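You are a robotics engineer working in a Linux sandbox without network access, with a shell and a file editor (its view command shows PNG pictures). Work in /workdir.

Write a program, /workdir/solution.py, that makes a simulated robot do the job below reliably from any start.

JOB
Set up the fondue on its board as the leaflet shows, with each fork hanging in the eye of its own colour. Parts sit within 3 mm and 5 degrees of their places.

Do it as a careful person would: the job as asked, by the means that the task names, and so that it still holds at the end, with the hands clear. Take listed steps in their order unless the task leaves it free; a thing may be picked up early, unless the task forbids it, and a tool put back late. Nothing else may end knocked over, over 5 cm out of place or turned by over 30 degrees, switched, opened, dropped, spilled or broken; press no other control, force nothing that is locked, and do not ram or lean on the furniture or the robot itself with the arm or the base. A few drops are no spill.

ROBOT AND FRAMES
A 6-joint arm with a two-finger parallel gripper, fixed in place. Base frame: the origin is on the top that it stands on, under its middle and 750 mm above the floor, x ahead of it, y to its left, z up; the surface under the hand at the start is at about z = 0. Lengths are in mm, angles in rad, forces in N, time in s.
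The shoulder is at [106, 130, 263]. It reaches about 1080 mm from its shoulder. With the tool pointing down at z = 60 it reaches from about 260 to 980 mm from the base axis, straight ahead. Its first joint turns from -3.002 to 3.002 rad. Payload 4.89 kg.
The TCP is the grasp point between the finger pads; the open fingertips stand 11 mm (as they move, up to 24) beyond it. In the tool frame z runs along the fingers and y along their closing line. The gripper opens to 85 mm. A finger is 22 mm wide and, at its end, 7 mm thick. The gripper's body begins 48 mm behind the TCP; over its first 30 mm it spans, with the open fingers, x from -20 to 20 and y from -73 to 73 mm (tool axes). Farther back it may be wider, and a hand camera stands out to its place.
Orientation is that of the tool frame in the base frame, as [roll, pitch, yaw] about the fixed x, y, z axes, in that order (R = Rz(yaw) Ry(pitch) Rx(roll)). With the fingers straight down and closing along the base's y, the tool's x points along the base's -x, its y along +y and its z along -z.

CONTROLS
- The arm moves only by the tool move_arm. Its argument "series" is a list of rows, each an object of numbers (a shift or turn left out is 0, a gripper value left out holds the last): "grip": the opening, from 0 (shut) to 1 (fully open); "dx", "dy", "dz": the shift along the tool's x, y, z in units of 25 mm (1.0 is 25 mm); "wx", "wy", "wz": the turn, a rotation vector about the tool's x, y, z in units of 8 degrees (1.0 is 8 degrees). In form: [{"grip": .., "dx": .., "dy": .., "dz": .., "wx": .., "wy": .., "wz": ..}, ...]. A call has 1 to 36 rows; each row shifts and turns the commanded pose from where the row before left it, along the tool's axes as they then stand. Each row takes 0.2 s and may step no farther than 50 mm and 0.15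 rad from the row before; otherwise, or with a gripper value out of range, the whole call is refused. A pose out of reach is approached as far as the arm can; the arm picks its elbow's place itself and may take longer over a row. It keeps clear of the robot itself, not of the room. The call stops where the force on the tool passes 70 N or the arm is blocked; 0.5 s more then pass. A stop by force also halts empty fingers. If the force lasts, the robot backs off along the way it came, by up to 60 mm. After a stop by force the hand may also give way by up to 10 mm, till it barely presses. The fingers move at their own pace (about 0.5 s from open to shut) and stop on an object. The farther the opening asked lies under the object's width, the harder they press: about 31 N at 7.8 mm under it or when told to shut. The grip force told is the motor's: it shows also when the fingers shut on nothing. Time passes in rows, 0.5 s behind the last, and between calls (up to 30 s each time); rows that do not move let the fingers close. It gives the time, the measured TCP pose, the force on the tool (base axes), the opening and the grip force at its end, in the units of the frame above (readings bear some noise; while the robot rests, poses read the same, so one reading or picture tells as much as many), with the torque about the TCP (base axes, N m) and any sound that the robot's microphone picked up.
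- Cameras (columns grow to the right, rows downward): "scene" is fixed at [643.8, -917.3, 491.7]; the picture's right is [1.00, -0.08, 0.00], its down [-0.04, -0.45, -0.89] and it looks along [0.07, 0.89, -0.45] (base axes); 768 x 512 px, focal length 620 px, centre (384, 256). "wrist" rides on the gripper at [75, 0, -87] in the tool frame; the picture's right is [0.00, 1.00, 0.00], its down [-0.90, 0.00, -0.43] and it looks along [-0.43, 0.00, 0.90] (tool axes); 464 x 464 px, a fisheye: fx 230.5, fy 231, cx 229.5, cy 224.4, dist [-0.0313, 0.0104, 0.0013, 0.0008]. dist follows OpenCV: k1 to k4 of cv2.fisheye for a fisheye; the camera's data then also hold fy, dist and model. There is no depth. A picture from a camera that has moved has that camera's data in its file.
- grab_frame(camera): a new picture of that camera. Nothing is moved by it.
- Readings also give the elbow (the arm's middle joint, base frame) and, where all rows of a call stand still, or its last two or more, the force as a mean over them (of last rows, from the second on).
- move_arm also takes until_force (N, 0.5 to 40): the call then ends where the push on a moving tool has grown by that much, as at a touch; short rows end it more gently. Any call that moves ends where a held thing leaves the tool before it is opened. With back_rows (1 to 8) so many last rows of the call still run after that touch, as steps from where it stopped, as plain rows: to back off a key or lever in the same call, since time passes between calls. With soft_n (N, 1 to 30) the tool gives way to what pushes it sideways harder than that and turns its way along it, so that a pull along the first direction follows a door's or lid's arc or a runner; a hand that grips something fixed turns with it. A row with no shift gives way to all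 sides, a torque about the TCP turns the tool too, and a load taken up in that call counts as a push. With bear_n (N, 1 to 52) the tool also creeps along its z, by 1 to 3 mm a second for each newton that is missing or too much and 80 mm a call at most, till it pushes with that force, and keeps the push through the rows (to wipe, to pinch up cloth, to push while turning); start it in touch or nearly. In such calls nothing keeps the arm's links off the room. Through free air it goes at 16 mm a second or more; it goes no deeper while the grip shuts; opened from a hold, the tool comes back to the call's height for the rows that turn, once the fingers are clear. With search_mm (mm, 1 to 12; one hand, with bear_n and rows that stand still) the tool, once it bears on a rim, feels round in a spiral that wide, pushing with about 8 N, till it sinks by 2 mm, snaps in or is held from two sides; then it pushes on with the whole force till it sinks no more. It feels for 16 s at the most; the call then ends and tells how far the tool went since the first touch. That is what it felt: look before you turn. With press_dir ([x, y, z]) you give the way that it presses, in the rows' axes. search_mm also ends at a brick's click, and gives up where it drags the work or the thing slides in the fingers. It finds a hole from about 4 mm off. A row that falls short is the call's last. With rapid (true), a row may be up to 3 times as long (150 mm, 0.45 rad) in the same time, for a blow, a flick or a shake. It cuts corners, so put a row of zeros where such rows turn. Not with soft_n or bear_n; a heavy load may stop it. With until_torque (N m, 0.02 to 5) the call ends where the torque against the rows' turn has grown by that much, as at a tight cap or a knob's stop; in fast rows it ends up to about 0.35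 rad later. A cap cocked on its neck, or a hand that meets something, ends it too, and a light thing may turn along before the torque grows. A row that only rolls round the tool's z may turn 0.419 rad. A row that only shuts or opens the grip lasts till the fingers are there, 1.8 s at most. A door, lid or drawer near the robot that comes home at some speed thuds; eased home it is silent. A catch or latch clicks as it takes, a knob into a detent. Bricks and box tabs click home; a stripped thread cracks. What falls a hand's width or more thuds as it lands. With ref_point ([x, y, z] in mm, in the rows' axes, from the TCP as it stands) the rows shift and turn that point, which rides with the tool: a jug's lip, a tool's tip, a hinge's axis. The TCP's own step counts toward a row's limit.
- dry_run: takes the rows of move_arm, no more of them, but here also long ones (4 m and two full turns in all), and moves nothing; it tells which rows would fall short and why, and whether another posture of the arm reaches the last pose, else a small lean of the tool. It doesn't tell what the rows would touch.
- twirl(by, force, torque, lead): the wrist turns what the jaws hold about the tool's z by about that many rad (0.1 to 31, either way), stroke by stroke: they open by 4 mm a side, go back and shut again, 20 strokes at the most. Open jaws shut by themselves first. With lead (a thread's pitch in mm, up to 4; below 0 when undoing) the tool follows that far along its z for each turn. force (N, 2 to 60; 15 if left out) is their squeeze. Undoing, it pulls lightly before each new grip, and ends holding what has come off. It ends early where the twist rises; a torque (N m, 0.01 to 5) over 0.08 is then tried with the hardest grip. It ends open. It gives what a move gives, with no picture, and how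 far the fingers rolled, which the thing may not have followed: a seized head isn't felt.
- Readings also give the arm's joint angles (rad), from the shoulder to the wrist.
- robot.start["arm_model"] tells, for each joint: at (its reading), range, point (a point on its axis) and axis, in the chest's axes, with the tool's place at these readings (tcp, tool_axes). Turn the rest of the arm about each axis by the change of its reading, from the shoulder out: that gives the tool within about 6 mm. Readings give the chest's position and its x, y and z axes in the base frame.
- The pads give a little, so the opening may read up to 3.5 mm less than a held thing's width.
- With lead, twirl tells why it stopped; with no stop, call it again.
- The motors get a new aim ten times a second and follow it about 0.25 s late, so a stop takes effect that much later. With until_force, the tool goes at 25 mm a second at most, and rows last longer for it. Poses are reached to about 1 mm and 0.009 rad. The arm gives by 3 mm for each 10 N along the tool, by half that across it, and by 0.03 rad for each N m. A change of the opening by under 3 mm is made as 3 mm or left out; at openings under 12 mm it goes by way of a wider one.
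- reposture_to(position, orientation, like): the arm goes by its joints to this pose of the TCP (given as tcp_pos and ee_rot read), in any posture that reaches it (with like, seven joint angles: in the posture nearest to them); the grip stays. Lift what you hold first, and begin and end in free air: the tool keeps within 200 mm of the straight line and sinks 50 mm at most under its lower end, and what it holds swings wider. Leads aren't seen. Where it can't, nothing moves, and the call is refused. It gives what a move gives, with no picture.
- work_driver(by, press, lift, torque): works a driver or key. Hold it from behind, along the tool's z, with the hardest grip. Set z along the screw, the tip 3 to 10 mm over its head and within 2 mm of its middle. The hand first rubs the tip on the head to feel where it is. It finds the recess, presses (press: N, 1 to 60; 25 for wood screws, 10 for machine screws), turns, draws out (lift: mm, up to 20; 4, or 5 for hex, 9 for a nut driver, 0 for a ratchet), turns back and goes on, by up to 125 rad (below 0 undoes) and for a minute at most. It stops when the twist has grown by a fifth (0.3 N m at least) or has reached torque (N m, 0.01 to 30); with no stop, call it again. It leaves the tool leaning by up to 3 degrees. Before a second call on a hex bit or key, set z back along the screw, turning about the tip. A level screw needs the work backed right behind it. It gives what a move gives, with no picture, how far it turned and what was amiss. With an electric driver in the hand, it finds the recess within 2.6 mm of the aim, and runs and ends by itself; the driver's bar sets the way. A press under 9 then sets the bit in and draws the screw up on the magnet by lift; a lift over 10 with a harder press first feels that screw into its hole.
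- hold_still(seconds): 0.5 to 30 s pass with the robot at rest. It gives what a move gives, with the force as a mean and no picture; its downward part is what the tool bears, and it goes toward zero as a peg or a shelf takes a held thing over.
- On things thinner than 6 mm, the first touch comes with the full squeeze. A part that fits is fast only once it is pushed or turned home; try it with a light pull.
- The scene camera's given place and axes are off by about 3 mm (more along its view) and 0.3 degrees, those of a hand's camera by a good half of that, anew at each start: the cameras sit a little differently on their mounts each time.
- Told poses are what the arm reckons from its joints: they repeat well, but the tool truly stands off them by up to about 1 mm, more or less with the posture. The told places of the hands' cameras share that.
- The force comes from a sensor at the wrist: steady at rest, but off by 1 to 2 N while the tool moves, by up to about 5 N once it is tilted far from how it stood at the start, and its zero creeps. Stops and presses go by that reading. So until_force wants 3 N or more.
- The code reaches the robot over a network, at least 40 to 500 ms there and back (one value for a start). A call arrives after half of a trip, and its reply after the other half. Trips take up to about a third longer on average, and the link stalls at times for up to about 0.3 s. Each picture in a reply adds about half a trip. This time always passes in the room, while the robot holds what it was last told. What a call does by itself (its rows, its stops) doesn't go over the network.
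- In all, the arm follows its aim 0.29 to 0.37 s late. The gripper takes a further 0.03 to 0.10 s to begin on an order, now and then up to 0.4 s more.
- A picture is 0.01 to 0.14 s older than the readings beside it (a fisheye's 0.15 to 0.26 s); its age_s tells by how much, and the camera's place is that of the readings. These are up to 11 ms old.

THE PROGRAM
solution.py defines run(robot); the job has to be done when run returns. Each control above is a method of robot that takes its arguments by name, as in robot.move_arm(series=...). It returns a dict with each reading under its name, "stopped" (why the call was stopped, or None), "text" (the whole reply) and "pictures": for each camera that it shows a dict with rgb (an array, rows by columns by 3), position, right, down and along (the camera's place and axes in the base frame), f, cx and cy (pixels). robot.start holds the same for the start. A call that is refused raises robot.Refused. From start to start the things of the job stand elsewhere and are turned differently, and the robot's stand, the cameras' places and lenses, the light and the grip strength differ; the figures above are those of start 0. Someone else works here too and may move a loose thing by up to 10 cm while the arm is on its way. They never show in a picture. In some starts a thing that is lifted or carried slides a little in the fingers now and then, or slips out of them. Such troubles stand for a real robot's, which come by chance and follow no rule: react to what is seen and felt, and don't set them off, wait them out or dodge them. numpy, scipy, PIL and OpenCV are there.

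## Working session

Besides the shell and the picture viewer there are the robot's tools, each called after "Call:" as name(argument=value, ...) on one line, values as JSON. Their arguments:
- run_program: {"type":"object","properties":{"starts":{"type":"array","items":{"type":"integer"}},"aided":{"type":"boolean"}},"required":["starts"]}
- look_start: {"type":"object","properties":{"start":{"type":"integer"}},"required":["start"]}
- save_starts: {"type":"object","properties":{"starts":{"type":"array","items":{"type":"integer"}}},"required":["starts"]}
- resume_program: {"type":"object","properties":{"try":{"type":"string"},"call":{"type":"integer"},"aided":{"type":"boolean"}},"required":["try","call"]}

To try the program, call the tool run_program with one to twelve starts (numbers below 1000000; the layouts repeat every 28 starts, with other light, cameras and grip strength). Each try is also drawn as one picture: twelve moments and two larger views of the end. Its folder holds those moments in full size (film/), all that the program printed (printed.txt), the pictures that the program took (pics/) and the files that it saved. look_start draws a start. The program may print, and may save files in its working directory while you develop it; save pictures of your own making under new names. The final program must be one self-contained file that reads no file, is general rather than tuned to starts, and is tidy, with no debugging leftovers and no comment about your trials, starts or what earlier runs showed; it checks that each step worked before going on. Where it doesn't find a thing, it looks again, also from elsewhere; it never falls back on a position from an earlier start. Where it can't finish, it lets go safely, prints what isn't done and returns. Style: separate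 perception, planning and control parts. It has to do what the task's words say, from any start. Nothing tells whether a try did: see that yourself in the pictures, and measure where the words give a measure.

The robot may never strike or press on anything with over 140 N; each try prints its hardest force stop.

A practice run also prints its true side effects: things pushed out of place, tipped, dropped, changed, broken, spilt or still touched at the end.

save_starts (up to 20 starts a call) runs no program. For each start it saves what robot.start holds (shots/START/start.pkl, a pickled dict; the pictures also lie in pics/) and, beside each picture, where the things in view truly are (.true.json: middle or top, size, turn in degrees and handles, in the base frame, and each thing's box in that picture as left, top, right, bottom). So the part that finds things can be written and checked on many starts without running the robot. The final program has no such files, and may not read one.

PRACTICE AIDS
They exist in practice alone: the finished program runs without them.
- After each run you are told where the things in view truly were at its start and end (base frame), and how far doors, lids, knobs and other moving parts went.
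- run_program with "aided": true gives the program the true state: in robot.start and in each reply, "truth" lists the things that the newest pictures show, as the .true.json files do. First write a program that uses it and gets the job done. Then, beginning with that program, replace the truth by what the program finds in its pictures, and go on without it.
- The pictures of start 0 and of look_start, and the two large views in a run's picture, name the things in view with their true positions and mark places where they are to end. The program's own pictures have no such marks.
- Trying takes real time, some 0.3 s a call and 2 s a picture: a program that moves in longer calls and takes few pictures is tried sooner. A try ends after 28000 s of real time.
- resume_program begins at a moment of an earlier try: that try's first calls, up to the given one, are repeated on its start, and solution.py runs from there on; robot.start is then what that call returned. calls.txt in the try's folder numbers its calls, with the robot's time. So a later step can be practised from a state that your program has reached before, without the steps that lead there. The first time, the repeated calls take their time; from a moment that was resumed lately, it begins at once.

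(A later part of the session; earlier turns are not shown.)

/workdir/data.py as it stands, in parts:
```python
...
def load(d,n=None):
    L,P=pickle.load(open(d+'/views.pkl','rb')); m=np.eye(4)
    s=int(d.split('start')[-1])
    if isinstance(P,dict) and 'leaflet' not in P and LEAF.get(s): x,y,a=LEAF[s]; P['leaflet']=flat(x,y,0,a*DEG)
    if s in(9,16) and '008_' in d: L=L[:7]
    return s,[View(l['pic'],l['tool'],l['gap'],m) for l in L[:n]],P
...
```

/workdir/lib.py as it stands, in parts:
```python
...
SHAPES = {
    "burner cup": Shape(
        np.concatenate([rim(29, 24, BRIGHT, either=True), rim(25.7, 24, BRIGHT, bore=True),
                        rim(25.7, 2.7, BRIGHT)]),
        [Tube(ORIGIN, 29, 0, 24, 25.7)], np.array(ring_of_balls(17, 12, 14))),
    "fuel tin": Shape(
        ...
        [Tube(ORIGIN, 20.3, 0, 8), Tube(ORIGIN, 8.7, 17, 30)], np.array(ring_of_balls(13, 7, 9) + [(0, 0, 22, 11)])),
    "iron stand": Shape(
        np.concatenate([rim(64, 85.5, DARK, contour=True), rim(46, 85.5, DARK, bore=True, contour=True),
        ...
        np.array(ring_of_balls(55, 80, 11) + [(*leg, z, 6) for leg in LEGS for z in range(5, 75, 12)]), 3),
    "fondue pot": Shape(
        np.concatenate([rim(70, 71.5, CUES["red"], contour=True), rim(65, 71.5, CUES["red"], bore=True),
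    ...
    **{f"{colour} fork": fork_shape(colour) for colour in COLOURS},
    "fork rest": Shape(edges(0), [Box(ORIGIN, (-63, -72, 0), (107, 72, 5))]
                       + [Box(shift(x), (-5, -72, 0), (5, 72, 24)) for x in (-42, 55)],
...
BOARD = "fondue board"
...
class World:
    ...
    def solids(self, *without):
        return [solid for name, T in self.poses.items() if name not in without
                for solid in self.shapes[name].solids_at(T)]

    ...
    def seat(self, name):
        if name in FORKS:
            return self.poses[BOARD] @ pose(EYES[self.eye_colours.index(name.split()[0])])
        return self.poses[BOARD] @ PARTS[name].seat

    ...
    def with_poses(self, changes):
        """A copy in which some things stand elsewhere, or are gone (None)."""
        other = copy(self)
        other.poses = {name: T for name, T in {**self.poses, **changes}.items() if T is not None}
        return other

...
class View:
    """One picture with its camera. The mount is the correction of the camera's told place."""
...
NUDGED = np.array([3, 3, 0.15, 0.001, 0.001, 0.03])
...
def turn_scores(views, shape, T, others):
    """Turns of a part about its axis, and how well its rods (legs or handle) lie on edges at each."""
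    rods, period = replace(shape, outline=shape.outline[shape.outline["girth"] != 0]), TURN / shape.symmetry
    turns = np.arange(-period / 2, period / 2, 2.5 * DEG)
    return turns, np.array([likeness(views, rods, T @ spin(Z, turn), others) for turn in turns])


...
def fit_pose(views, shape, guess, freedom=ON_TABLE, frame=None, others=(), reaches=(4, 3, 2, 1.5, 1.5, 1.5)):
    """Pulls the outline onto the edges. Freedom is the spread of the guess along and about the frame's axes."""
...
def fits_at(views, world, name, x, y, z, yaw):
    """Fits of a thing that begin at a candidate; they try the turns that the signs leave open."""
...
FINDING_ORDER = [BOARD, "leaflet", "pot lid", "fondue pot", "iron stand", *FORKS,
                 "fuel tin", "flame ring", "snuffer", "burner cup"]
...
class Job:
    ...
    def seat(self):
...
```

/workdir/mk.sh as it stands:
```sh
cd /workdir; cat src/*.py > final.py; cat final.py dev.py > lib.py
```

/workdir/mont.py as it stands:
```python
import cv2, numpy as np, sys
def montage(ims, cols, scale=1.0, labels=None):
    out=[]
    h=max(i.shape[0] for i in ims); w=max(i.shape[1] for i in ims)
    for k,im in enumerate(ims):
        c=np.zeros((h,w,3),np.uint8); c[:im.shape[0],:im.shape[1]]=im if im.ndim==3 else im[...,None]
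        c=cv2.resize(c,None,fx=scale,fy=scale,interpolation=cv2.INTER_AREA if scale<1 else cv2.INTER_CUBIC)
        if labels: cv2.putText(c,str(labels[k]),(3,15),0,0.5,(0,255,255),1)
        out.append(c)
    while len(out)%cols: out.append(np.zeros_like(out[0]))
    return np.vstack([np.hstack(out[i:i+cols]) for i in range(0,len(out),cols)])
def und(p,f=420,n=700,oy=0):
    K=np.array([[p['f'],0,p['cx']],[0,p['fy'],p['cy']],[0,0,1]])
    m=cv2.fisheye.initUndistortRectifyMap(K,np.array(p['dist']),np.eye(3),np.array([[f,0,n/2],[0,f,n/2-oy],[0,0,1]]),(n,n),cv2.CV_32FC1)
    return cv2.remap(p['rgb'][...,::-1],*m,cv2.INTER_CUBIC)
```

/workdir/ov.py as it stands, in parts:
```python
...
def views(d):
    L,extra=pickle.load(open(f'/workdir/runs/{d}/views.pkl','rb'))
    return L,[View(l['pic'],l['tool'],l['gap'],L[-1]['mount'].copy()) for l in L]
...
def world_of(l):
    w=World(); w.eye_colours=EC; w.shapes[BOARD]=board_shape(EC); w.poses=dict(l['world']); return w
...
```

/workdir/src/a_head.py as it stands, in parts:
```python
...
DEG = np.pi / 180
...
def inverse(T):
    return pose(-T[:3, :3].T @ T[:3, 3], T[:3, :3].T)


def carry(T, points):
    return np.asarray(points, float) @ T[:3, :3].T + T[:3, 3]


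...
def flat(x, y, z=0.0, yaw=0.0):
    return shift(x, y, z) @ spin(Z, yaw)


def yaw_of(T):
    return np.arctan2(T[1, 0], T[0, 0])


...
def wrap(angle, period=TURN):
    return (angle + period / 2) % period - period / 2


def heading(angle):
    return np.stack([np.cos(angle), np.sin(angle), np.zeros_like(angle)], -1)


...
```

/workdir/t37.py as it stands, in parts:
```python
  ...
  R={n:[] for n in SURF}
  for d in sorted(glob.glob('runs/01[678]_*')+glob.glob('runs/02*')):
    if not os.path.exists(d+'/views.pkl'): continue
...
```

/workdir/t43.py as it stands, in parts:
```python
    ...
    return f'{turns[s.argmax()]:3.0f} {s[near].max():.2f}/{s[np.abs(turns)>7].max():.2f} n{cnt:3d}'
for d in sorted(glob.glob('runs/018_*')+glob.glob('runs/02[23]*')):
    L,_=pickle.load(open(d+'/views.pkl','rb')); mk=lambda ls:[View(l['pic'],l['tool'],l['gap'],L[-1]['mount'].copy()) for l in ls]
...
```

```bash
cd /workdir; cat > t44.py <<'EOF'
from ov import *
import glob,os
for d in sorted(glob.glob('runs/01[678]_*')+glob.glob('runs/02[23]*')):
    try: L,_=pickle.load(open(d+'/views.pkl','rb'))
    except Exception as e: continue
    k=next((i for i,l in enumerate(L) if l['world'] and 'fork rest' in l['world']),None)
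    if k is None or not L[0]['truth']: continue
    V=[View(l['pic'],l['tool'],l['gap'],L[-1]['mount'].copy()) for l in L[:k]]
    w=world_of(L[k]); tr={t['name']:t for l in L[:k] for t in l['truth']}
    out=d[5:].ljust(13)
    for n,per,off in (('iron stand',120,0),('fondue pot',360,-90)):
        if n not in w.poses or n not in tr: continue
        T=w.poses[n]; t0=time.time()
        w2=w.with_poses({m:None for m in FINDING_ORDER[FINDING_ORDER.index(n):]})
        f=fits_at(V,w2,n,T[0,3]+1.5,T[1,3]-1,0,0)[0]
        out+=f" {n[-4:]} old {wrap(yaw_of(T)/DEG-tr[n]['yaw']-off,per):5.1f} new {wrap(yaw_of(f.pose)/DEG-tr[n]['yaw']-off,per):5.1f} m {f.merit:.2f} {time.time()-t0:.1f}s"
    print(out)
EOF
python t44.py
```

```text
016_start47   tand old   0.1 new   0.1 m 0.71 0.6s  pot old  -0.4 new   0.2 m 0.60 0.7s
016_start57   tand old  -0.7 new  -0.4 m 0.81 0.6s  pot old  -0.1 new   0.0 m 0.74 0.8s
016_start59   tand old   0.1 new  -0.0 m 0.85 0.6s  pot old  -0.9 new  -0.8 m 0.67 0.9s
016_start60   tand old  -0.5 new  -0.7 m 0.79 0.6s  pot old  -0.7 new  -0.6 m 0.64 0.8s
016_start61   tand old  -0.2 new  -0.2 m 0.72 0.6s  pot old   0.7 new   0.7 m 0.56 0.9s
016_start63   tand old   0.3 new   0.1 m 0.79 0.6s  pot old  -0.9 new  -0.8 m 0.67 0.8s
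016_start64   tand old  -0.0 new   0.0 m 0.84 0.6s  pot old  -0.6 new  -1.1 m 0.73 0.7s
016_start65   tand old   0.4 new   0.5 m 0.84 0.6s  pot old  -0.2 new   0.0 m 0.72 0.9s
017_start65   tand old   0.5 new   0.5 m 0.85 0.6s  pot old  -0.1 new   0.1 m 0.73 0.9s
017_start67   tand old  -0.5 new  -0.6 m 0.85 0.6s  pot old  -0.6 new  -0.5 m 0.55 0.9s
017_start68   tand old   0.0 new  -0.2 m 0.83 0.6s  pot old  -0.2 new  -0.1 m 0.60 0.9s
017_start69   tand old  -0.4 new  -0.4 m 0.76 0.6s  pot old   0.0 new   0.0 m 0.52 0.9s
017_start70   tand old   0.3 new  -0.1 m 0.82 0.6s  pot old   0.7 new   0.7 m 0.58 0.9s
017_start71   tand old  -0.5 new  -0.6 m 0.72 0.6s  pot old  -0.3 new  -0.3 m 0.68 0.9s
017_start72   tand old  -0.3 new  -0.4 m 0.88 0.6s  pot old  -0.5 new  -0.3 m 0.55 0.9s
018_start66   tand old  -0.1 new  -0.1 m 0.84 0.6s  pot old  -0.3 new  -0.3 m 0.66 1.0s
018_start73   tand old  -0.4 new  -0.3 m 0.78 0.6s  pot old   0.4 new   0.4 m 0.61 0.8s
018_start74   tand old  -0.4 new  -0.3 m 0.83 0.6s  pot old  -0.8 new  -0.7 m 0.69 1.0s
018_start76   tand old  -0.0 new  -0.2 m 0.84 0.6s  pot old  -1.0 new  -0.9 m 0.63 0.9s
018_start77   tand old  -0.4 new  -0.7 m 0.77 0.6s  pot old  -0.2 new  -0.4 m 0.62 0.9s
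018_start78   tand old   0.4 new   0.2 m 0.82 0.6s  pot old   0.2 new   0.3 m 0.61 0.9s
018_start79   tand old   0.4 new   0.5 m 0.90 0.6s  pot old  -0.6 new  -0.6 m 0.68 0.8s
018_start80   tand old   0.4 new   0.4 m 0.87 0.6s  pot old   0.0 new   0.0 m 0.61 0.9s
018_start81   tand old  -0.4 new  -0.4 m 0.88 0.6s  pot old  -0.1 new  -0.1 m 0.61 0.9s
018_start82   tand old  -0.3 new  -0.4 m 0.76 0.6s  pot old   0.8 new   0.4 m 0.72 0.9s
022_start100  tand old  -0.2 new  -0.4 m 0.84 0.6s  pot old  -0.4 new  -0.4 m 0.53 0.9s
022_start103  tand old   0.1 new   0.0 m 0.66 0.6s  pot old  -0.5 new  -0.5 m 0.41 0.9s
022_start107  tand old   0.5 new   0.5 m 0.82 0.6s  pot old  -0.5 new  -0.5 m 0.55 0.6s
022_start109  tand old  -0.4 new  -0.4 m 0.92 0.6s  pot old  -0.0 new  -0.0 m 0.73 0.6s
022_start110  tand old  -0.4 new  -0.5 m 0.82 0.6s  pot old  -0.0 new  -0.0 m 0.60 0.4s
022_start111  tand old  -0.6 new  -0.6 m 0.81 0.6s  pot old  -0.6 new  -0.5 m 0.67 0.7s
022_start113  tand old  -0.6 new  -0.7 m 0.84 0.6s  pot old   0.1 new   0.1 m 0.59 0.9s
022_start74   tand old  -0.2 new  -0.2 m 0.84 0.6s  pot old  -0.8 new  -0.7 m 0.69 0.9s
023_start100  tand old  -0.2 new  -0.2 m 0.83 0.6s  pot old  -0.5 new   0.2 m 0.76 0.9s
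023_start103  tand old   0.2 new   0.1 m 0.68 0.6s  pot old  -0.5 new  -0.5 m 0.43 1.0s
023_start105  tand old  -0.2 new  -0.1 m 0.72 0.6s  pot old   0.1 new  -0.2 m 0.60 0.9s
023_start115  tand old  -0.4 new  -0.1 m 0.77 0.6s  pot old  -1.4 new  -1.4 m 0.36 1.0s
023_start116  tand old  -0.7 new  -0.8 m 0.83 0.6s  pot old  -1.0 new  -0.9 m 0.71 0.8s
023_start117  tand old  -0.1 new  -0.3 m 0.79 0.6s  pot old   0.9 new   0.9 m 0.65 0.8s
023_start119  tand old   0.2 new   0.0 m 0.82 0.6s  pot old  -0.7 new  -0.7 m 0.67 0.8s
023_start120  tand old   0.0 new  -0.1 m 0.87 0.6s  pot old  -0.8 new  -0.8 m 0.66 0.9s
```

```bash
cd /workdir; cat > t45.py <<'EOF'
from ov import *
import glob,os
def scan(V,w,n):
    t,s=turn_scores(V,SHAPES[n],w.seat(n),w.solids(n)); near=s[np.abs(t)<5.5*DEG].max()
    return f'{t[s.argmax()]/DEG:4.0f} {near:.2f}/{s.max()/near:.2f}'
for d in sorted(glob.glob('runs/01[78]_*')+glob.glob('runs/02[23]*')):
    L,_=pickle.load(open(d+'/views.pkl','rb')); mk=lambda ls:[View(l['pic'],l['tool'],l['gap'],L[-1]['mount'].copy()) for l in ls]
    k=next((i for i,l in enumerate(L) if l['seated'] and 'fondue pot' in l['seated']),None); e=next((i for i,l in enumerate(L) if l['seated'] and len(l['seated'])==11),None)
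    if k is None or e is None: continue
    w=world_of(L[k]); we=world_of(L[e]); tr={t['name']:t for l in L[k:e+3] for t in l['truth']}
    print(d[5:].ljust(13),'pot',round(wrap(tr['fondue pot']['yaw']-tr[BOARD]['yaw'],360)),scan(mk(L[k-1:k]),w,'fondue pot'),'|',scan(mk(L[e:e+3]),we,'fondue pot'),'| stand',round(wrap(tr['iron stand']['yaw']-tr[BOARD]['yaw'],120)),scan(mk(L[e:e+3]),we,'iron stand'))
EOF
python t45.py
```

```text
017_start65   pot -1   -0 0.55/1.00 |   -0 0.65/1.00 | stand -1   -0 0.44/1.00
017_start67   pot 1   -0 0.56/1.00 |   -0 0.62/1.00 | stand 0   -0 0.46/1.00
017_start68   pot 0   -0 0.57/1.00 |   -0 0.58/1.00 | stand 0   -0 0.47/1.00
017_start69   pot 0   -0 0.59/1.00 |   -0 0.63/1.00 | stand 0   -0 0.46/1.00
017_start70   pot 1    2 0.46/1.00 |    2 0.62/1.00 | stand -1   -0 0.48/1.00
017_start71   pot 1   -0 0.58/1.00 |   -0 0.63/1.00 | stand 0   -8 0.44/1.05
017_start72   pot 0   -0 0.58/1.00 |   -0 0.64/1.00 | stand 0    2 0.48/1.00
018_start66   pot 0   -0 0.57/1.00 |   -0 0.58/1.00 | stand 0    2 0.30/1.00
018_start73   pot 3    2 0.58/1.00 |    2 0.66/1.00 | stand 0   -0 0.52/1.00
018_start76   pot 1   -0 0.55/1.00 |   -0 0.66/1.00 | stand 0   -0 0.41/1.00
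018_start77   pot 0   -0 0.57/1.00 |   -0 0.65/1.00 | stand 0   -0 0.46/1.00
018_start78   pot -2   -0 0.48/1.00 |   -0 0.62/1.00 | stand 0   -3 0.39/1.00
018_start79   pot 1   -0 0.54/1.00 |   -0 0.58/1.00 | stand 1   -3 0.53/1.00
018_start80   pot 0   -0 0.54/1.00 |   -0 0.61/1.00 | stand 1   -0 0.47/1.00
018_start81   pot 0   -0 0.52/1.00 |   -0 0.66/1.00 | stand 0   -0 0.46/1.00
018_start82   pot -2   -3 0.58/1.00 |   -3 0.64/1.00 | stand 0   -0 0.54/1.00
022_start103  pot 1   -0 0.59/1.00 |   -0 0.69/1.00 | stand 1   -3 0.53/1.00
022_start107  pot 1   -0 0.56/1.00 |   -0 0.58/1.00 | stand 0   -5 0.46/1.00
022_start109  pot 0   -0 0.54/1.00 |   -0 0.67/1.00 | stand 0    2 0.44/1.00
022_start110  pot -1   -0 0.53/1.00 |   -0 0.62/1.00 | stand 0    2 0.42/1.00
022_start111  pot 0   -0 0.55/1.00 |   -0 0.61/1.00 | stand 1   -3 0.48/1.00
022_start113  pot 0   -0 0.47/1.00 |   -0 0.55/1.00 | stand 0   -3 0.43/1.00
022_start74   pot 1   -0 0.51/1.00 |    2 0.59/1.00 | stand 0   -3 0.38/1.00
023_start100  pot 0   -0 0.58/1.00 |   -0 0.64/1.00 | stand 0   -0 0.49/1.00
023_start103  pot 1   -0 0.58/1.00 |   -0 0.65/1.00 | stand 1   -5 0.49/1.00
023_start105  pot 0   -0 0.53/1.00 |   -0 0.63/1.00 | stand 17   17 0.25/1.84
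023_start115  pot 1   -0 0.59/1.00 |   -0 0.66/1.00 | stand 0   -0 0.44/1.00
023_start116  pot 0   -0 0.57/1.00 |   -0 0.62/1.00 | stand 0   -0 0.43/1.00
023_start117  pot 1   -0 0.58/1.00 |   -0 0.66/1.00 | stand 0   -3 0.50/1.00
023_start119  pot 0   -0 0.58/1.00 |   -0 0.61/1.00 | stand 1   -3 0.44/1.00
023_start120  pot 1   -0 0.58/1.00 |   -0 0.65/1.00 | stand 0   -0 0.45/1.00
```

```bash
cd /workdir; sh mk.sh; cp lib.py solution.py
```

```text
(no output)
```

Call:
run_program(starts=[105,121,122,123,124,125,126,127], aided=true)

```text
start 105: the program ran to its end; ended at 829 s after 488 calls; force stops 0; side effects: none; picture: runs/024_start105/film.png
truly, at the start (base frame, mm): fondue board middle [601.0, -187.0, 68.0], turned -7.0 degrees; burner cup middle [995.0, -313.0, 12.0], turned 94.0 degrees; fuel tin middle [474.0, -392.0, 20.0], turned -53.0 degrees; flame ring middle [564.0, -363.0, 8.0], turned -21.0 degrees; snuffer middle [668.0, -393.0, 16.0], turned 169.0 degrees; iron stand middle [819.0, -380.0, 43.0], turned -3.0 degrees; fondue pot middle [909.0, -151.0, 36.0], turned 69.0 degrees; pot lid middle [330.0, -57.0, 20.0], turned 21.0 degrees; fondue fork middle [253.0, -316.0, 20.0], turned -58.0 degrees; fondue fork middle [234.0, -285.0, 20.0], turned -58.0 degrees; fondue fork middle [215.0, -255.0, 20.0], turned -58.0 degrees; fondue fork middle [196.0, -224.0, 20.0], turned -58.0 degrees; leaflet middle [729.0, 107.0, 133.0], turned 4.0 degrees
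truly, at the end (base frame, mm): fondue board middle [601.0, -187.0, 68.0], turned -7.0 degrees; burner cup middle [541.0, -180.0, 30.0], turned 80.0 degrees; fuel tin middle [541.0, -179.0, 42.0], turned -30.0 degrees; flame ring middle [541.0, -179.0, 58.0], turned -10.0 degrees; snuffer middle [645.0, -243.0, 34.0], turned 178.0 degrees; iron stand middle [542.0, -179.0, 61.0], turned -8.0 degrees; fondue pot middle [538.0, -210.0, 133.0], turned -6.0 degrees; pot lid middle [540.0, -179.0, 182.0], turned 2.0 degrees; fondue fork middle [720.0, -184.0, 113.0], turned 36.0 degrees; fondue fork middle [711.0, -258.0, 113.0], turned 7.0 degrees; fondue fork middle [725.0, -145.0, 113.0], turned 91.0 degrees; fondue fork middle [715.0, -221.0, 113.0], turned 63.0 degrees; leaflet middle [729.0, 107.0, 133.0], turned 4.0 degrees
The fondue is set up.
36 iron stand short 11 False | 37 iron stand short 11 False

start 121: the program ran to its end; ended at 804 s after 442 calls; force stops 0; side effects: none; picture: runs/024_start121/film.png
truly, at the start (base frame, mm): fondue board middle [469.0, -410.0, 68.0], turned 171.0 degrees; burner cup middle [956.0, -527.0, 12.0], turned 92.0 degrees; fuel tin middle [566.0, -624.0, 20.0], turned -138.0 degrees; flame ring middle [435.0, -621.0, 8.0], turned 161.0 degrees; snuffer middle [308.0, -572.0, 16.0], turned 113.0 degrees; iron stand middle [792.0, -586.0, 43.0], turned 10.0 degrees; fondue pot middle [801.0, -403.0, 36.0], turned 96.0 degrees; pot lid middle [197.0, -338.0, 20.0], turned 26.0 degrees; fondue fork middle [139.0, -605.0, 20.0], turned -78.0 degrees; fondue fork middle [131.0, -570.0, 20.0], turned -78.0 degrees; fondue fork middle [123.0, -535.0, 20.0], turned -78.0 degrees; fondue fork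 middle [116.0, -500.0, 20.0], turned -78.0 degrees; leaflet middle [615.0, -119.0, 133.0], turned -11.0 degrees; fork rest middle [125.0, -553.0, 12.0], turned -168.0 degrees
truly, at the end (base frame, mm): fondue board middle [469.0, -410.0, 68.0], turned 171.0 degrees; burner cup middle [528.0, -421.0, 30.0], turned 138.0 degrees; fuel tin middle [528.0, -421.0, 42.0], turned -129.0 degrees; flame ring middle [528.0, -421.0, 58.0], turned -179.0 degrees; snuffer middle [426.0, -352.0, 34.0], turned 109.0 degrees; iron stand middle [528.0, -420.0, 61.0], turned 50.0 degrees; fondue pot middle [533.0, -390.0, 133.0], turned 171.0 degrees; pot lid middle [528.0, -421.0, 182.0], turned 64.0 degrees; fondue fork middle [349.0, -409.0, 113.0], turned 137.0 degrees; fondue fork middle [361.0, -335.0, 113.0], turned -31.0 degrees; fondue fork middle [343.0, -447.0, 113.0], turned -73.0 degrees; fondue fork middle [355.0, -372.0, 113.0], turned 149.0 degrees; leaflet middle [615.0, -119.0, 133.0], turned -11.0 degrees
The fondue is set up.

start 122: the program ran to its end; ended at 814 s after 475 calls; force stops 0; side effects: none; picture: runs/024_start122/film.png
truly, at the start (base frame, mm): fondue board middle [539.0, -148.0, 68.0], turned 0.0 degrees; burner cup middle [989.0, -322.0, 12.0], turned -74.0 degrees; fuel tin middle [387.0, -338.0, 20.0], turned -15.0 degrees; flame ring middle [470.0, -335.0, 8.0], turned 114.0 degrees; snuffer middle [551.0, -383.0, 16.0], turned -149.0 degrees; iron stand middle [817.0, -358.0, 43.0], turned 77.0 degrees; fondue pot middle [849.0, -145.0, 36.0], turned 106.0 degrees; pot lid middle [250.0, -68.0, 20.0], turned -112.0 degrees; fondue fork middle [216.0, -351.0, 20.0], turned -102.0 degrees; fondue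 fork middle [223.0, -315.0, 20.0], turned -102.0 degrees; fondue fork middle [230.0, -280.0, 20.0], turned -102.0 degrees; fondue fork middle [238.0, -245.0, 20.0], turned -102.0 degrees; fork rest middle [225.0, -297.0, 12.0], turned 168.0 degrees
truly, at the end (base frame, mm): fondue board middle [539.0, -148.0, 68.0], turned 0.0 degrees; burner cup middle [479.0, -149.0, 30.0], turned -109.0 degrees; fuel tin middle [479.0, -149.0, 42.0], turned 9.0 degrees; flame ring middle [479.0, -148.0, 58.0], turned 132.0 degrees; snuffer middle [591.0, -199.0, 34.0], turned -125.0 degrees; iron stand middle [479.0, -149.0, 61.0], turned 120.0 degrees; fondue pot middle [480.0, -180.0, 133.0], turned 0.0 degrees; pot lid middle [479.0, -149.0, 182.0], turned -121.0 degrees; fondue fork middle [657.0, -130.0, 113.0], turned 87.0 degrees; fondue fork middle [657.0, -206.0, 113.0], turned 12.0 degrees; fondue fork middle [657.0, -91.0, 113.0], turned 72.0 degrees; fondue fork middle [658.0, -167.0, 113.0], turned 60.0 degrees; leaflet middle [608.0, 115.0, 133.0], turned -8.0 degrees
The fondue is set up.

start 123: the program ran to its end; ended at 622 s after 360 calls; force stops 0; side effects: none; picture: runs/024_start123/film.png
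truly, at the start (base frame, mm): fondue board middle [637.0, 24.0, 68.0], turned 50.0 degrees; burner cup middle [1047.0, 345.0, 12.0], turned 174.0 degrees; fuel tin middle [900.0, 43.0, 20.0], turned 56.0 degrees; flame ring middle [765.0, -79.0, 8.0], turned 59.0 degrees; snuffer middle [714.0, -149.0, 16.0], turned 24.0 degrees; iron stand middle [971.0, 139.0, 43.0], turned 52.0 degrees; fondue pot middle [850.0, 292.0, 36.0], turned 155.0 degrees; pot lid middle [353.0, -77.0, 20.0], turned 80.0 degrees; fondue fork middle [562.0, -357.0, 20.0], turned -53.0 degrees; fondue fork middle [540.0, -329.0, 20.0], turned -53.0 degrees; fondue fork middle [518.0, -300.0, 20.0], turned -53.0 degrees; fondue fork middle [496.0, -272.0, 20.0], turned -53.0 degrees; fork rest middle [527.0, -316.0, 12.0], turned -143.0 degrees
truly, at the end (base frame, mm): fondue board middle [637.0, 24.0, 68.0], turned 50.0 degrees; burner cup middle [599.0, -23.0, 30.0], turned -160.0 degrees; fuel tin middle [599.0, -22.0, 42.0], turned 23.0 degrees; flame ring middle [598.0, -23.0, 58.0], turned 61.0 degrees; snuffer middle [708.0, 31.0, 34.0], turned 54.0 degrees; iron stand middle [598.0, -23.0, 61.0], turned 51.0 degrees; fondue pot middle [622.0, -42.0, 133.0], turned 50.0 degrees; pot lid middle [599.0, -23.0, 182.0], turned 106.0 degrees; fondue fork middle [698.0, 126.0, 113.0], turned 86.0 degrees; fondue fork middle [756.0, 79.0, 113.0], turned 86.0 degrees; fondue fork middle [668.0, 151.0, 113.0], turned 99.0 degrees; fondue fork middle [726.0, 102.0, 113.0], turned 86.0 degrees; leaflet middle [576.0, 381.0, 133.0], turned 46.0 degrees
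The fondue is set up.
34 iron stand short 6 True

start 124: the program ran to its end; ended at 782 s after 477 calls; force stops 0; side effects: none; picture: runs/024_start124/film.png
truly, at the start (base frame, mm): fondue board middle [584.0, -56.0, 68.0], turned 178.0 degrees; burner cup middle [1012.0, -232.0, 12.0], turned 76.0 degrees; fuel tin middle [577.0, -242.0, 20.0], turned 32.0 degrees; flame ring middle [686.0, -246.0, 8.0], turned 31.0 degrees; snuffer middle [412.0, -253.0, 16.0], turned 19.0 degrees; iron stand middle [839.0, -252.0, 43.0], turned 1.0 degrees; fondue pot middle [933.0, -53.0, 36.0], turned 99.0 degrees; pot lid middle [298.0, -39.0, 20.0], turned 20.0 degrees; fondue fork middle [256.0, -285.0, 20.0], turned -93.0 degrees; fondue fork middle [257.0, -249.0, 20.0], turned -93.0 degrees; fondue fork middle [259.0, -213.0, 20.0], turned -93.0 degrees; fondue fork middle [261.0, -177.0, 20.0], turned -93.0 degrees; leaflet middle [677.0, 195.0, 133.0], turned -1.0 degrees
truly, at the end (base frame, mm): fondue board middle [584.0, -56.0, 68.0], turned 178.0 degrees; burner cup middle [644.0, -59.0, 30.0], turned 86.0 degrees; fuel tin middle [645.0, -59.0, 42.0], turned 47.0 degrees; flame ring middle [644.0, -59.0, 58.0], turned 47.0 degrees; snuffer middle [534.0, -5.0, 34.0], turned 17.0 degrees; iron stand middle [644.0, -59.0, 61.0], turned 57.0 degrees; fondue pot middle [646.0, -29.0, 133.0], turned 178.0 degrees; pot lid middle [644.0, -59.0, 182.0], turned 18.0 degrees; fondue fork middle [465.0, -71.0, 113.0], turned 113.0 degrees; fondue fork middle [468.0, 4.0, 113.0], turned 7.0 degrees; fondue fork middle [464.0, -109.0, 113.0], turned 153.0 degrees; fondue fork middle [467.0, -34.0, 113.0], turned 162.0 degrees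; leaflet middle [677.0, 195.0, 133.0], turned -1.0 degrees
The fondue is set up.

start 125: the program ran to its end; ended at 908 s after 472 calls; force stops 0; side effects: none; picture: runs/024_start125/film.png
truly, at the start (base frame, mm): fondue board middle [552.0, -15.0, 68.0], turned 43.0 degrees; burner cup middle [1019.0, 190.0, 12.0], turned -64.0 degrees; fuel tin middle [565.0, -201.0, 20.0], turned 31.0 degrees; flame ring middle [658.0, -176.0, 8.0], turned 77.0 degrees; snuffer middle [781.0, -17.0, 16.0], turned 99.0 degrees; iron stand middle [902.0, 36.0, 43.0], turned -48.0 degrees; fondue pot middle [848.0, 201.0, 36.0], turned -46.0 degrees; pot lid middle [315.0, -154.0, 20.0], turned 39.0 degrees; fondue fork middle [480.0, -321.0, 20.0], turned -37.0 degrees; fondue fork middle [451.0, -300.0, 20.0], turned -37.0 degrees; fondue fork middle [422.0, -278.0, 20.0], turned -37.0 degrees; fondue fork middle [393.0, -257.0, 20.0], turned -37.0 degrees; fork rest middle [435.0, -291.0, 12.0], turned -127.0 degrees
truly, at the end (base frame, mm): fondue board middle [552.0, -15.0, 68.0], turned 43.0 degrees; burner cup middle [507.0, -56.0, 30.0], turned -10.0 degrees; fuel tin middle [507.0, -56.0, 42.0], turned 43.0 degrees; flame ring middle [507.0, -56.0, 58.0], turned 82.0 degrees; snuffer middle [624.0, -18.0, 34.0], turned 99.0 degrees; iron stand middle [508.0, -57.0, 61.0], turned -77.0 degrees; fondue pot middle [526.0, -81.0, 133.0], turned 40.0 degrees; pot lid middle [507.0, -56.0, 182.0], turned 75.0 degrees; fondue fork middle [626.0, 79.0, 113.0], turned -21.0 degrees; fondue fork middle [677.0, 22.0, 113.0], turned 18.0 degrees; fondue fork middle [600.0, 107.0, 113.0], turned -7.0 degrees; fondue fork middle [651.0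, 50.0, 113.0], turned 81.0 degrees; leaflet middle [463.0, 279.0, 133.0], turned 32.0 degrees
The fondue is set up.
30 iron stand: it slipped out of the fingers | 37 iron stand: it slipped out of the fingers

start 126: the program ran to its end; ended at 877 s after 470 calls; force stops 0; side effects: none; picture: runs/024_start126/film.png
truly, at the start (base frame, mm): fondue board middle [509.0, -169.0, 68.0], turned 3.0 degrees; burner cup middle [956.0, -358.0, 12.0], turned -5.0 degrees; fuel tin middle [319.0, -319.0, 20.0], turned -136.0 degrees; flame ring middle [424.0, -363.0, 8.0], turned -86.0 degrees; snuffer middle [536.0, -343.0, 16.0], turned 120.0 degrees; iron stand middle [774.0, -345.0, 43.0], turned -81.0 degrees; fondue pot middle [908.0, -129.0, 36.0], turned -83.0 degrees; pot lid middle [214.0, -121.0, 20.0], turned -31.0 degrees; fondue fork middle [168.0, -373.0, 20.0], turned -95.0 degrees; fondue fork middle [171.0, -337.0, 20.0], turned -95.0 degrees; fondue fork middle [174.0, -302.0, 20.0], turned -95.0 degrees; fondue fork middle [177.0, -266.0, 20.0], turned -95.0 degrees; fork rest middle [171.0, -319.0, 12.0], turned 175.0 degrees
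truly, at the end (base frame, mm): fondue board middle [509.0, -169.0, 68.0], turned 3.0 degrees; burner cup middle [449.0, -172.0, 30.0], turned -20.0 degrees; fuel tin middle [449.0, -172.0, 42.0], turned -109.0 degrees; flame ring middle [449.0, -172.0, 58.0], turned -72.0 degrees; snuffer middle [563.0, -216.0, 34.0], turned 147.0 degrees; iron stand middle [449.0, -172.0, 61.0], turned -117.0 degrees; fondue pot middle [450.0, -203.0, 133.0], turned 4.0 degrees; pot lid middle [448.0, -171.0, 182.0], turned -29.0 degrees; fondue fork middle [625.0, -144.0, 113.0], turned 16.0 degrees; fondue fork middle [630.0, -220.0, 113.0], turned 11.0 degrees; fondue fork middle [624.0, -106.0, 113.0], turned 23.0 degrees; fondue fork middle [627.0, -183.0, 113.0], turned 42.0 degrees; leaflet middle [582.0, 111.0, 133.0], turned 0.0 degrees
The fondue is set up.

start 127: the program ran to its end; ended at 623 s after 362 calls; force stops 0; side effects: none; picture: runs/024_start127/film.png
truly, at the start (base frame, mm): fondue board middle [573.0, -10.0, 68.0], turned 43.0 degrees; burner cup middle [959.0, 180.0, 12.0], turned 92.0 degrees; fuel tin middle [637.0, -219.0, 20.0], turned 69.0 degrees; flame ring middle [824.0, -87.0, 8.0], turned 57.0 degrees; snuffer middle [731.0, -69.0, 16.0], turned 105.0 degrees; iron stand middle [907.0, 21.0, 43.0], turned 128.0 degrees; fondue pot middle [878.0, 331.0, 36.0], turned 123.0 degrees; pot lid middle [337.0, -137.0, 20.0], turned 57.0 degrees; fondue fork middle [449.0, -429.0, 20.0], turned -72.0 degrees; fondue fork middle [438.0, -395.0, 20.0], turned -72.0 degrees; fondue fork middle [426.0, -361.0, 20.0], turned -72.0 degrees; fondue fork middle [415.0, -327.0, 20.0], turned -72.0 degrees; fork rest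 middle [430.0, -379.0, 12.0], turned -162.0 degrees
truly, at the end (base frame, mm): fondue board middle [573.0, -10.0, 68.0], turned 43.0 degrees; burner cup middle [529.0, -52.0, 30.0], turned 62.0 degrees; fuel tin middle [529.0, -51.0, 42.0], turned 81.0 degrees; flame ring middle [530.0, -52.0, 58.0], turned 28.0 degrees; snuffer middle [644.0, -12.0, 34.0], turned 136.0 degrees; iron stand middle [529.0, -51.0, 61.0], turned 162.0 degrees; fondue pot middle [551.0, -72.0, 133.0], turned 44.0 degrees; pot lid middle [529.0, -51.0, 182.0], turned 88.0 degrees; fondue fork middle [646.0, 84.0, 113.0], turned -22.0 degrees; fondue fork middle [697.0, 28.0, 113.0], turned 80.0 degrees; fondue fork middle [620.0, 112.0, 113.0], turned -7.0 degrees; fondue fork middle [672.0, 56.0, 113.0], turned 93.0 degrees; leaflet middle [486.0, 299.0, 133.0], turned 47.0 degrees
The fondue is set up.
```

```bash
cd /workdir; cat > t46.py <<'EOF'
from ov import *
import glob,os,sys
for d in sorted(glob.glob('runs/01[78]_*')+glob.glob('runs/02[234]*')):
    L,_=pickle.load(open(d+'/views.pkl','rb'))
    k=next((i for i,l in enumerate(L) if l['seated'] and 'fondue pot' in l['seated']),None)
    if k is None or not L[0]['truth']: continue
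    h=max(i for i in range(k) if L[i]['held']=='fondue pot'); 
    while L[h-1]['held']=='fondue pot': h-=1
    def tp(i):
        t=[t for t in L[i]['truth'] if t['name']=='fondue pot']
        return t[0] if t else None
    out=d[5:].ljust(13)
    b=[t for l in L[k-3:k+3] for t in l['truth'] if t['name']==BOARD][-1]
    t=tp(h-1); out+=f" before {wrap(t['yaw']-90-yaw_of(L[h]['world']['fondue pot'] if 0 else L[h-1]['world']['fondue pot'])/DEG,360):5.1f}" if t else ''
    t=tp(h); T=L[h]['tool']@L[h]['in_hand']; 
    if t: out+=f" hover {wrap(t['yaw']-90-yaw_of(T)/DEG,360):5.1f} tilt {t['tilt']}"
    g=inverse(L[h]['in_hand']); out+=f" hold at {np.arctan2(g[1,3],g[0,3])/DEG:5.0f} lean {np.arccos(-g[2,2])/DEG:3.0f}"
    t=tp(k-1) or tp(k); B=flat(*b['centre'][:2],0,b['yaw']*DEG)
    mid=carry(inverse(B),np.array(t['centre']))[:2]; e=wrap(t['yaw']-b['yaw'],360); ax=mid-30.5*heading((e-90)*DEG)[:2]
    out+=f" end {e:5.1f} mid {(mid-(-60,-30.5)).round(1)} {np.linalg.norm(mid-(-60,-30.5)):.1f} axis {(ax-(-60,0)).round(1)}"
    print(out)
print(L[k]['truth'][0])
EOF
python t46.py
```

```text
017_start65   before  -0.4 hover  -0.6 tilt 1 hold at   180 lean   0 end  -1.0 mid [-0.1  0.7] 0.7 axis [0.4 0.7]
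017_start67   before   0.1 hover   0.8 tilt 1 hold at   180 lean   0 end   1.0 mid [0.6 0.2] 0.6 axis [0.  0.2]
017_start68   before  -0.2 hover  -0.7 tilt 1 hold at   180 lean   0 end   0.0 mid [-0.   1.4] 1.4 axis [-0.   1.4]
017_start69   before   0.4 hover   0.6 tilt 1 hold at   180 lean   0 end   0.0 mid [-0.5 -0.6] 0.8 axis [-0.5 -0.6]
017_start70   before  -0.5 hover   1.3 tilt 1 hold at    60 lean   0 end   1.0 mid [-0.7 -0.4] 0.8 axis [-1.2 -0.4]
017_start71   before   0.4 hover   1.1 tilt 1 hold at   180 lean   0 end   1.0 mid [-0.5  0.8] 0.9 axis [-1.1  0.8]
017_start72   before  -0.2 hover   0.2 tilt 1 hold at   180 lean   0 end   0.0 mid [-0.1  2.4] 2.4 axis [-0.1  2.4]
018_start66   before   0.3 hover   0.8 tilt 1 hold at   180 lean   0 end   0.0 mid [ 2.  -0.5] 2.1 axis [ 2.  -0.5]
018_start73   before   0.2 hover   1.6 tilt 1 hold at    60 lean   0 end   3.0 mid [-0.2 -0.6] 0.7 axis [-1.8 -0.7]
018_start76   before   0.8 hover  -0.1 tilt 1 hold at   180 lean   0 end   1.0 mid [-0.5 -0.9] 1.0 axis [-1.  -0.9]
018_start77   before   0.3 hover   0.6 tilt 1 hold at  -180 lean   0 end   0.0 mid [-0.7 -0.1] 0.7 axis [-0.7 -0.1]
018_start78   before  -0.2 hover  -2.0 tilt 1 hold at   -60 lean   0 end  -2.0 mid [0.4 0.2] 0.5 axis [1.5 0.2]
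018_start79   before   0.5 hover   0.6 tilt 1 hold at  -180 lean   0 end   1.0 mid [ 1.2 -0.5] 1.3 axis [ 0.7 -0.6]
018_start80   before  -0.4 hover   0.1 tilt 0 hold at  -180 lean   0 end   0.0 mid [0.4 1.1] 1.1 axis [0.4 1.1]
018_start81   before  -0.2 hover  -0.4 tilt 1 hold at  -180 lean   0 end   0.0 mid [-0.1  0.1] 0.1 axis [-0.1  0.1]
018_start82   before  -0.0 hover  -3.1 tilt 1 hold at   -60 lean   0 end  -2.0 mid [-0.8 -0.6] 1.0 axis [ 0.3 -0.6]
022_start100  before  -0.6 hover  -0.3 tilt 1 hold at   180 lean   0 end   0.0 mid [-1.   1.4] 1.7 axis [-1.   1.4]
022_start103  before  -0.1 hover   0.7 tilt 1 hold at  -180 lean   0 end   1.0 mid [ 0.2 -0.6] 0.6 axis [-0.4 -0.6]
022_start107  before   0.5 hover   0.5 tilt 1 hold at   180 lean   0 end   1.0 mid [1.1 0.9] 1.4 axis [0.6 0.9]
022_start109  before  -0.1 hover  -0.2 tilt 1 hold at  -180 lean   0 end   0.0 mid [-0.1  0.1] 0.1 axis [-0.1  0.1]
022_start110  before   0.4 hover  -0.6 tilt 1 hold at   -60 lean   1 end  -1.0 mid [ 0.6 -0.6] 0.9 axis [ 1.1 -0.6]
022_start111  before   0.3 hover  -0.5 tilt 1 hold at  -180 lean   0 end   0.0 mid [-1.2 -0.4] 1.2 axis [-1.2 -0.4]
022_start113  before  -0.6 hover  -0.5 tilt 1 hold at   180 lean   0 end   0.0 mid [1.  1.5] 1.8 axis [1.  1.5]
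022_start74   before   0.5 hover   1.1 tilt 1 hold at  -180 lean   0 end   1.0 mid [0.9 0.5] 1.0 axis [0.4 0.5]
023_start100  before  -0.6 hover   0.7 tilt 1 hold at   180 lean   0 end   0.0 mid [-1.   1.4] 1.7 axis [-1.   1.4]
023_start103  before  -0.1 hover   0.8 tilt 1 hold at  -180 lean   0 end   1.0 mid [0.9 0.6] 1.1 axis [0.4 0.6]
023_start105  before   0.0 hover   0.2 tilt 0 hold at  -180 lean   0 end   0.0 mid [-0.7 -0.1] 0.7 axis [-0.7 -0.1]
023_start115  before   0.4 hover   0.5 tilt 1 hold at  -180 lean   0 end   1.0 mid [1.4 0.3] 1.4 axis [0.9 0.3]
023_start116  before   0.4 hover   0.3 tilt 1 hold at  -180 lean   0 end   0.0 mid [-0.1  0.1] 0.1 axis [-0.1  0.1]
023_start117  before  -0.5 hover   0.9 tilt 1 hold at   180 lean   0 end   1.0 mid [-0.3 -0.4] 0.5 axis [-0.8 -0.4]
023_start119  before   0.8 hover  -0.1 tilt 1 hold at  -180 lean   0 end   0.0 mid [-0.2  0.7] 0.7 axis [-0.2  0.7]
023_start120  before   0.7 hover   1.0 tilt 1 hold at  -180 lean   0 end   1.0 mid [0.5 0.9] 1.1 axis [0.  0.9]
024_start105  before   0.0 hover   1.2 tilt 1 hold at   180 lean   0 end   1.0 mid [ 0.3 -0. ] 0.3 axis [-0.3 -0. ]
024_start121  before   0.0 hover  -0.2 tilt 1 hold at   180 lean   0 end   0.0 mid [-0.1  0.7] 0.7 axis [-0.1  0.7]
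024_start122  before   0.4 hover  -0.3 tilt 1 hold at   180 lean   0 end   0.0 mid [ 1.  -1.5] 1.8 axis [ 1.  -1.5]
024_start123  before   0.1 hover  -0.5 tilt 1 hold at   180 lean   0 end  -1.0 mid [-0.2 -0.4] 0.5 axis [ 0.3 -0.4]
024_start124  before  -0.2 hover  -0.8 tilt 1 hold at  -180 lean   0 end   0.0 mid [-1.   1.4] 1.7 axis [-1.   1.4]
024_start125  before   0.3 hover  -2.2 tilt 1 hold at  -150 lean   0 end  -3.0 mid [-4.8  0.6] 4.8 axis [-3.2  0.6]
024_start126  before  -0.5 hover   1.4 tilt 1 hold at    60 lean   0 end   1.0 mid [-0.7 -0.4] 0.8 axis [-1.2 -0.4]
024_start127  before   0.3 hover   1.0 tilt 1 hold at   180 lean   0 end   1.0 mid [1.6 0.2] 1.6 axis [1.1 0.2]
{'name': 'fondue board', 'centre': [573.0, -10.0, 68.0], 'size': [300.0, 180.0, 135.0], 'yaw': 43.0, 'tilt': 0, 'foot_top_z': [0.0, 135.0]}
```

```bash
cd /workdir; cat > t47.py <<'EOF'
from ov import *
import glob,os,sys
for d in sorted(glob.glob('runs/018_*')+glob.glob('runs/02[234]*')):
    L,_=pickle.load(open(d+'/views.pkl','rb')); mk=lambda ls:[View(l['pic'],l['tool'],l['gap'],L[-1]['mount'].copy()) for l in ls]
    k=next((i for i,l in enumerate(L) if l['seated'] and 'fondue pot' in l['seated']),None); e=next((i for i,l in enumerate(L) if l['seated'] and len(l['seated'])==11),None)
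    if k is None or e is None or not L[0]['truth']: continue
    n='fondue pot'; out=d[5:].ljust(13)
    b=[t for l in L[k-3:k+3] for t in l['truth'] if t['name']==BOARD][-1]; B=flat(*b['centre'][:2],0,b['yaw']*DEG)
    t=[t for l in L[k-1:k+2] for t in l['truth'] if t['name']==n][-1]
    mid=carry(inverse(B),np.array(t['centre']))[:2]; out+=f" true {wrap(t['yaw']-b['yaw'],360):4.0f} {(mid-(-60,-30.5)).round(1)}".ljust(26)
    for V,w in ((mk(L[k-1:k]),world_of(L[k])),(mk(L[e:e+3]),world_of(L[e]))):
        f=fit_pose(V,SHAPES[n],w.seat(n),freedom=NUDGED*(1,1,1,1,1,2),others=w.solids(n))
        P=inverse(w.poses[BOARD])@f.pose; m=carry(P,(30.5,0,36))[:2]-(-60,-30.5)
        out+=f"| {yaw_of(P)/DEG+90:4.1f} {m.round(1)} {np.linalg.norm(m):.1f} ax {np.linalg.norm(P[:2,3]-(-60,0)):.1f} {f.merit:.2f}".ljust(40)
    print(out)
EOF
python t47.py
```

```text
018_start66   true    0 [ 2.  -0.5]    |  0.2 [ 1.4 -0.2] 1.4 ax 1.3 0.57      |  0.8 [ 0.8 -1.4] 1.6 ax 1.5 0.67      
018_start73   true    3 [-0.2 -0.6]    |  2.4 [ 0.6 -1.1] 1.3 ax 1.3 0.87      |  1.6 [ 1.7 -2.7] 3.2 ax 2.9 0.62      
018_start76   true    1 [-0.5 -0.9]    |  0.3 [-0.3  0.2] 0.4 ax 0.5 0.70      |  0.5 [-0.  -2.8] 2.8 ax 2.8 0.77      
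018_start77   true    0 [-0.7 -0.1]    |  0.4 [ 0.1 -0.2] 0.2 ax 0.2 0.52      |  1.2 [-0.5 -0.9] 1.1 ax 1.5 0.75      
018_start78   true   -2 [0.4 0.2]      | -1.3 [-0.1 -1.4] 1.4 ax 1.5 0.74      | -1.8 [0.8 0.3] 0.9 ax 1.8 0.72        
018_start79   true    1 [ 1.2 -0.5]    |  0.8 [ 1.1 -0.5] 1.2 ax 0.8 0.75      |  0.4 [1.9 1.6] 2.4 ax 2.3 0.56        
018_start80   true    0 [0.4 1.1]      |  0.7 [1.1 0.3] 1.2 ax 0.8 0.81        | -0.8 [2.8 1.3] 3.1 ax 3.5 0.59        
018_start81   true    0 [-0.1  0.1]    | -0.1 [ 0.1 -0.5] 0.5 ax 0.5 0.79      | -1.3 [ 0.9 -0.5] 1.0 ax 1.6 0.62      
018_start82   true   -2 [-0.8 -0.6]    | -2.4 [-1.2 -0.7] 1.3 ax 0.7 0.60      | -1.2 [-2.7 -0.6] 2.8 ax 2.2 0.70      
022_start103  true    1 [ 0.2 -0.6]    |  0.5 [0.1 1. ] 1.0 ax 1.0 0.36        |  0.7 [ 0.  -0.1] 0.1 ax 0.4 0.70      
022_start107  true    1 [1.1 0.9]      |  0.7 [0.8 1.6] 1.7 ax 1.6 0.41        |  0.1 [2.1 1.3] 2.5 ax 2.4 0.55        
022_start109  true    0 [-0.1  0.1]    | -0.2 [-0.1 -0.5] 0.5 ax 0.5 0.84      | -1.1 [ 0.3 -0.1] 0.4 ax 0.9 0.59      
022_start110  true   -1 [ 0.6 -0.6]    | -1.2 [ 0.5 -0.9] 1.1 ax 1.5 0.71      | -1.5 [1.5 0.4] 1.6 ax 2.3 0.70        
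022_start111  true    0 [-1.2 -0.4]    | -0.3 [-0.8 -0.5] 0.9 ax 0.8 0.80      | -1.9 [1.  0.4] 1.1 ax 2.1 0.62        
022_start113  true    0 [1.  1.5]      |  0.3 [1.  0.1] 1.0 ax 0.9 0.76        | -0.2 [1.6 0.2] 1.7 ax 1.8 0.70        
022_start74   true    1 [0.9 0.5]      |  0.9 [1.1 0.5] 1.2 ax 0.8 0.68        |  0.6 [1.6 2.2] 2.7 ax 2.5 0.62        
023_start100  true    0 [-1.   1.4]    |  0.4 [-0.3  1. ] 1.0 ax 1.1 0.81      | -0.6 [1.  0.5] 1.1 ax 1.4 0.54        
023_start103  true    1 [0.9 0.6]      |  0.4 [0.8 0.9] 1.2 ax 1.1 0.44        |  1.6 [-0.4 -0.9] 1.0 ax 1.5 0.77      
023_start105  true    0 [-0.7 -0.1]    |  0.0 [ 0.8 -0.5] 1.0 ax 0.9 0.64      |  0.6 [-0.4 -2.7] 2.8 ax 2.8 0.66      
023_start115  true    1 [1.4 0.3]      |  0.3 [0.9 1.5] 1.8 ax 1.7 0.30        |  1.5 [-0.4 -1. ] 1.0 ax 1.5 0.74      
023_start116  true    0 [-0.1  0.1]    |  0.1 [-0.3 -0.8] 0.9 ax 0.9 0.83      | -1.6 [ 1.8 -0.5] 1.8 ax 2.7 0.61      
023_start117  true    1 [-0.3 -0.4]    |  0.2 [0.6 0.7] 0.9 ax 0.8 0.53        |  1.5 [-1.  -0.7] 1.2 ax 1.9 0.74      
023_start119  true    0 [-0.2  0.7]    | -0.3 [-0.3  0.9] 1.0 ax 1.0 0.63      | -1.5 [1.8 0.5] 1.9 ax 2.7 0.66        
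023_start120  true    1 [0.5 0.9]      |  0.3 [0.5 1.3] 1.4 ax 1.4 0.56        |  1.5 [-0.7 -0.9] 1.1 ax 1.8 0.71      
024_start105  true    1 [ 0.3 -0. ]    |  1.2 [ 1.7 -0.6] 1.8 ax 1.2 0.65      |  1.8 [ 0.4 -2.7] 2.7 ax 2.7 0.67      
024_start121  true    0 [-0.1  0.7]    | -0.2 [ 0.1 -0.1] 0.2 ax 0.2 0.76      | -1.3 [1.7 1.9] 2.5 ax 3.0 0.62        
024_start122  true    0 [ 1.  -1.5]    | -0.4 [ 0.6 -0.7] 0.9 ax 1.1 0.55      |  0.8 [-0.7 -2. ] 2.1 ax 2.3 0.73      
024_start123  true   -1 [-0.2 -0.4]    | -0.4 [-0.7 -0.3] 0.7 ax 0.5 0.80      | -1.6 [ 0.7 -0.8] 1.0 ax 1.7 0.58      
024_start124  true    0 [-1.   1.4]    | -0.4 [-0.8 -0.3] 0.9 ax 0.7 0.80      | -1.3 [ 0.7 -0.1] 0.7 ax 1.4 0.69      
024_start125  true   -3 [-4.8  0.6]    | -0.0 [-2.5  0.2] 2.5 ax 2.5 0.49      | -0.0 [-1.8 -0.3] 1.8 ax 1.8 0.37      
024_start126  true    1 [-0.7 -0.4]    |  1.6 [ 0.1 -1.2] 1.2 ax 1.5 0.87      |  2.3 [-0.9  0.4] 1.0 ax 2.2 0.71      
024_start127  true    1 [1.6 0.2]      |  0.2 [1.3 0.8] 1.6 ax 1.5 0.41        |  0.1 [2.1 0.3] 2.2 ax 2.1 0.58        
```

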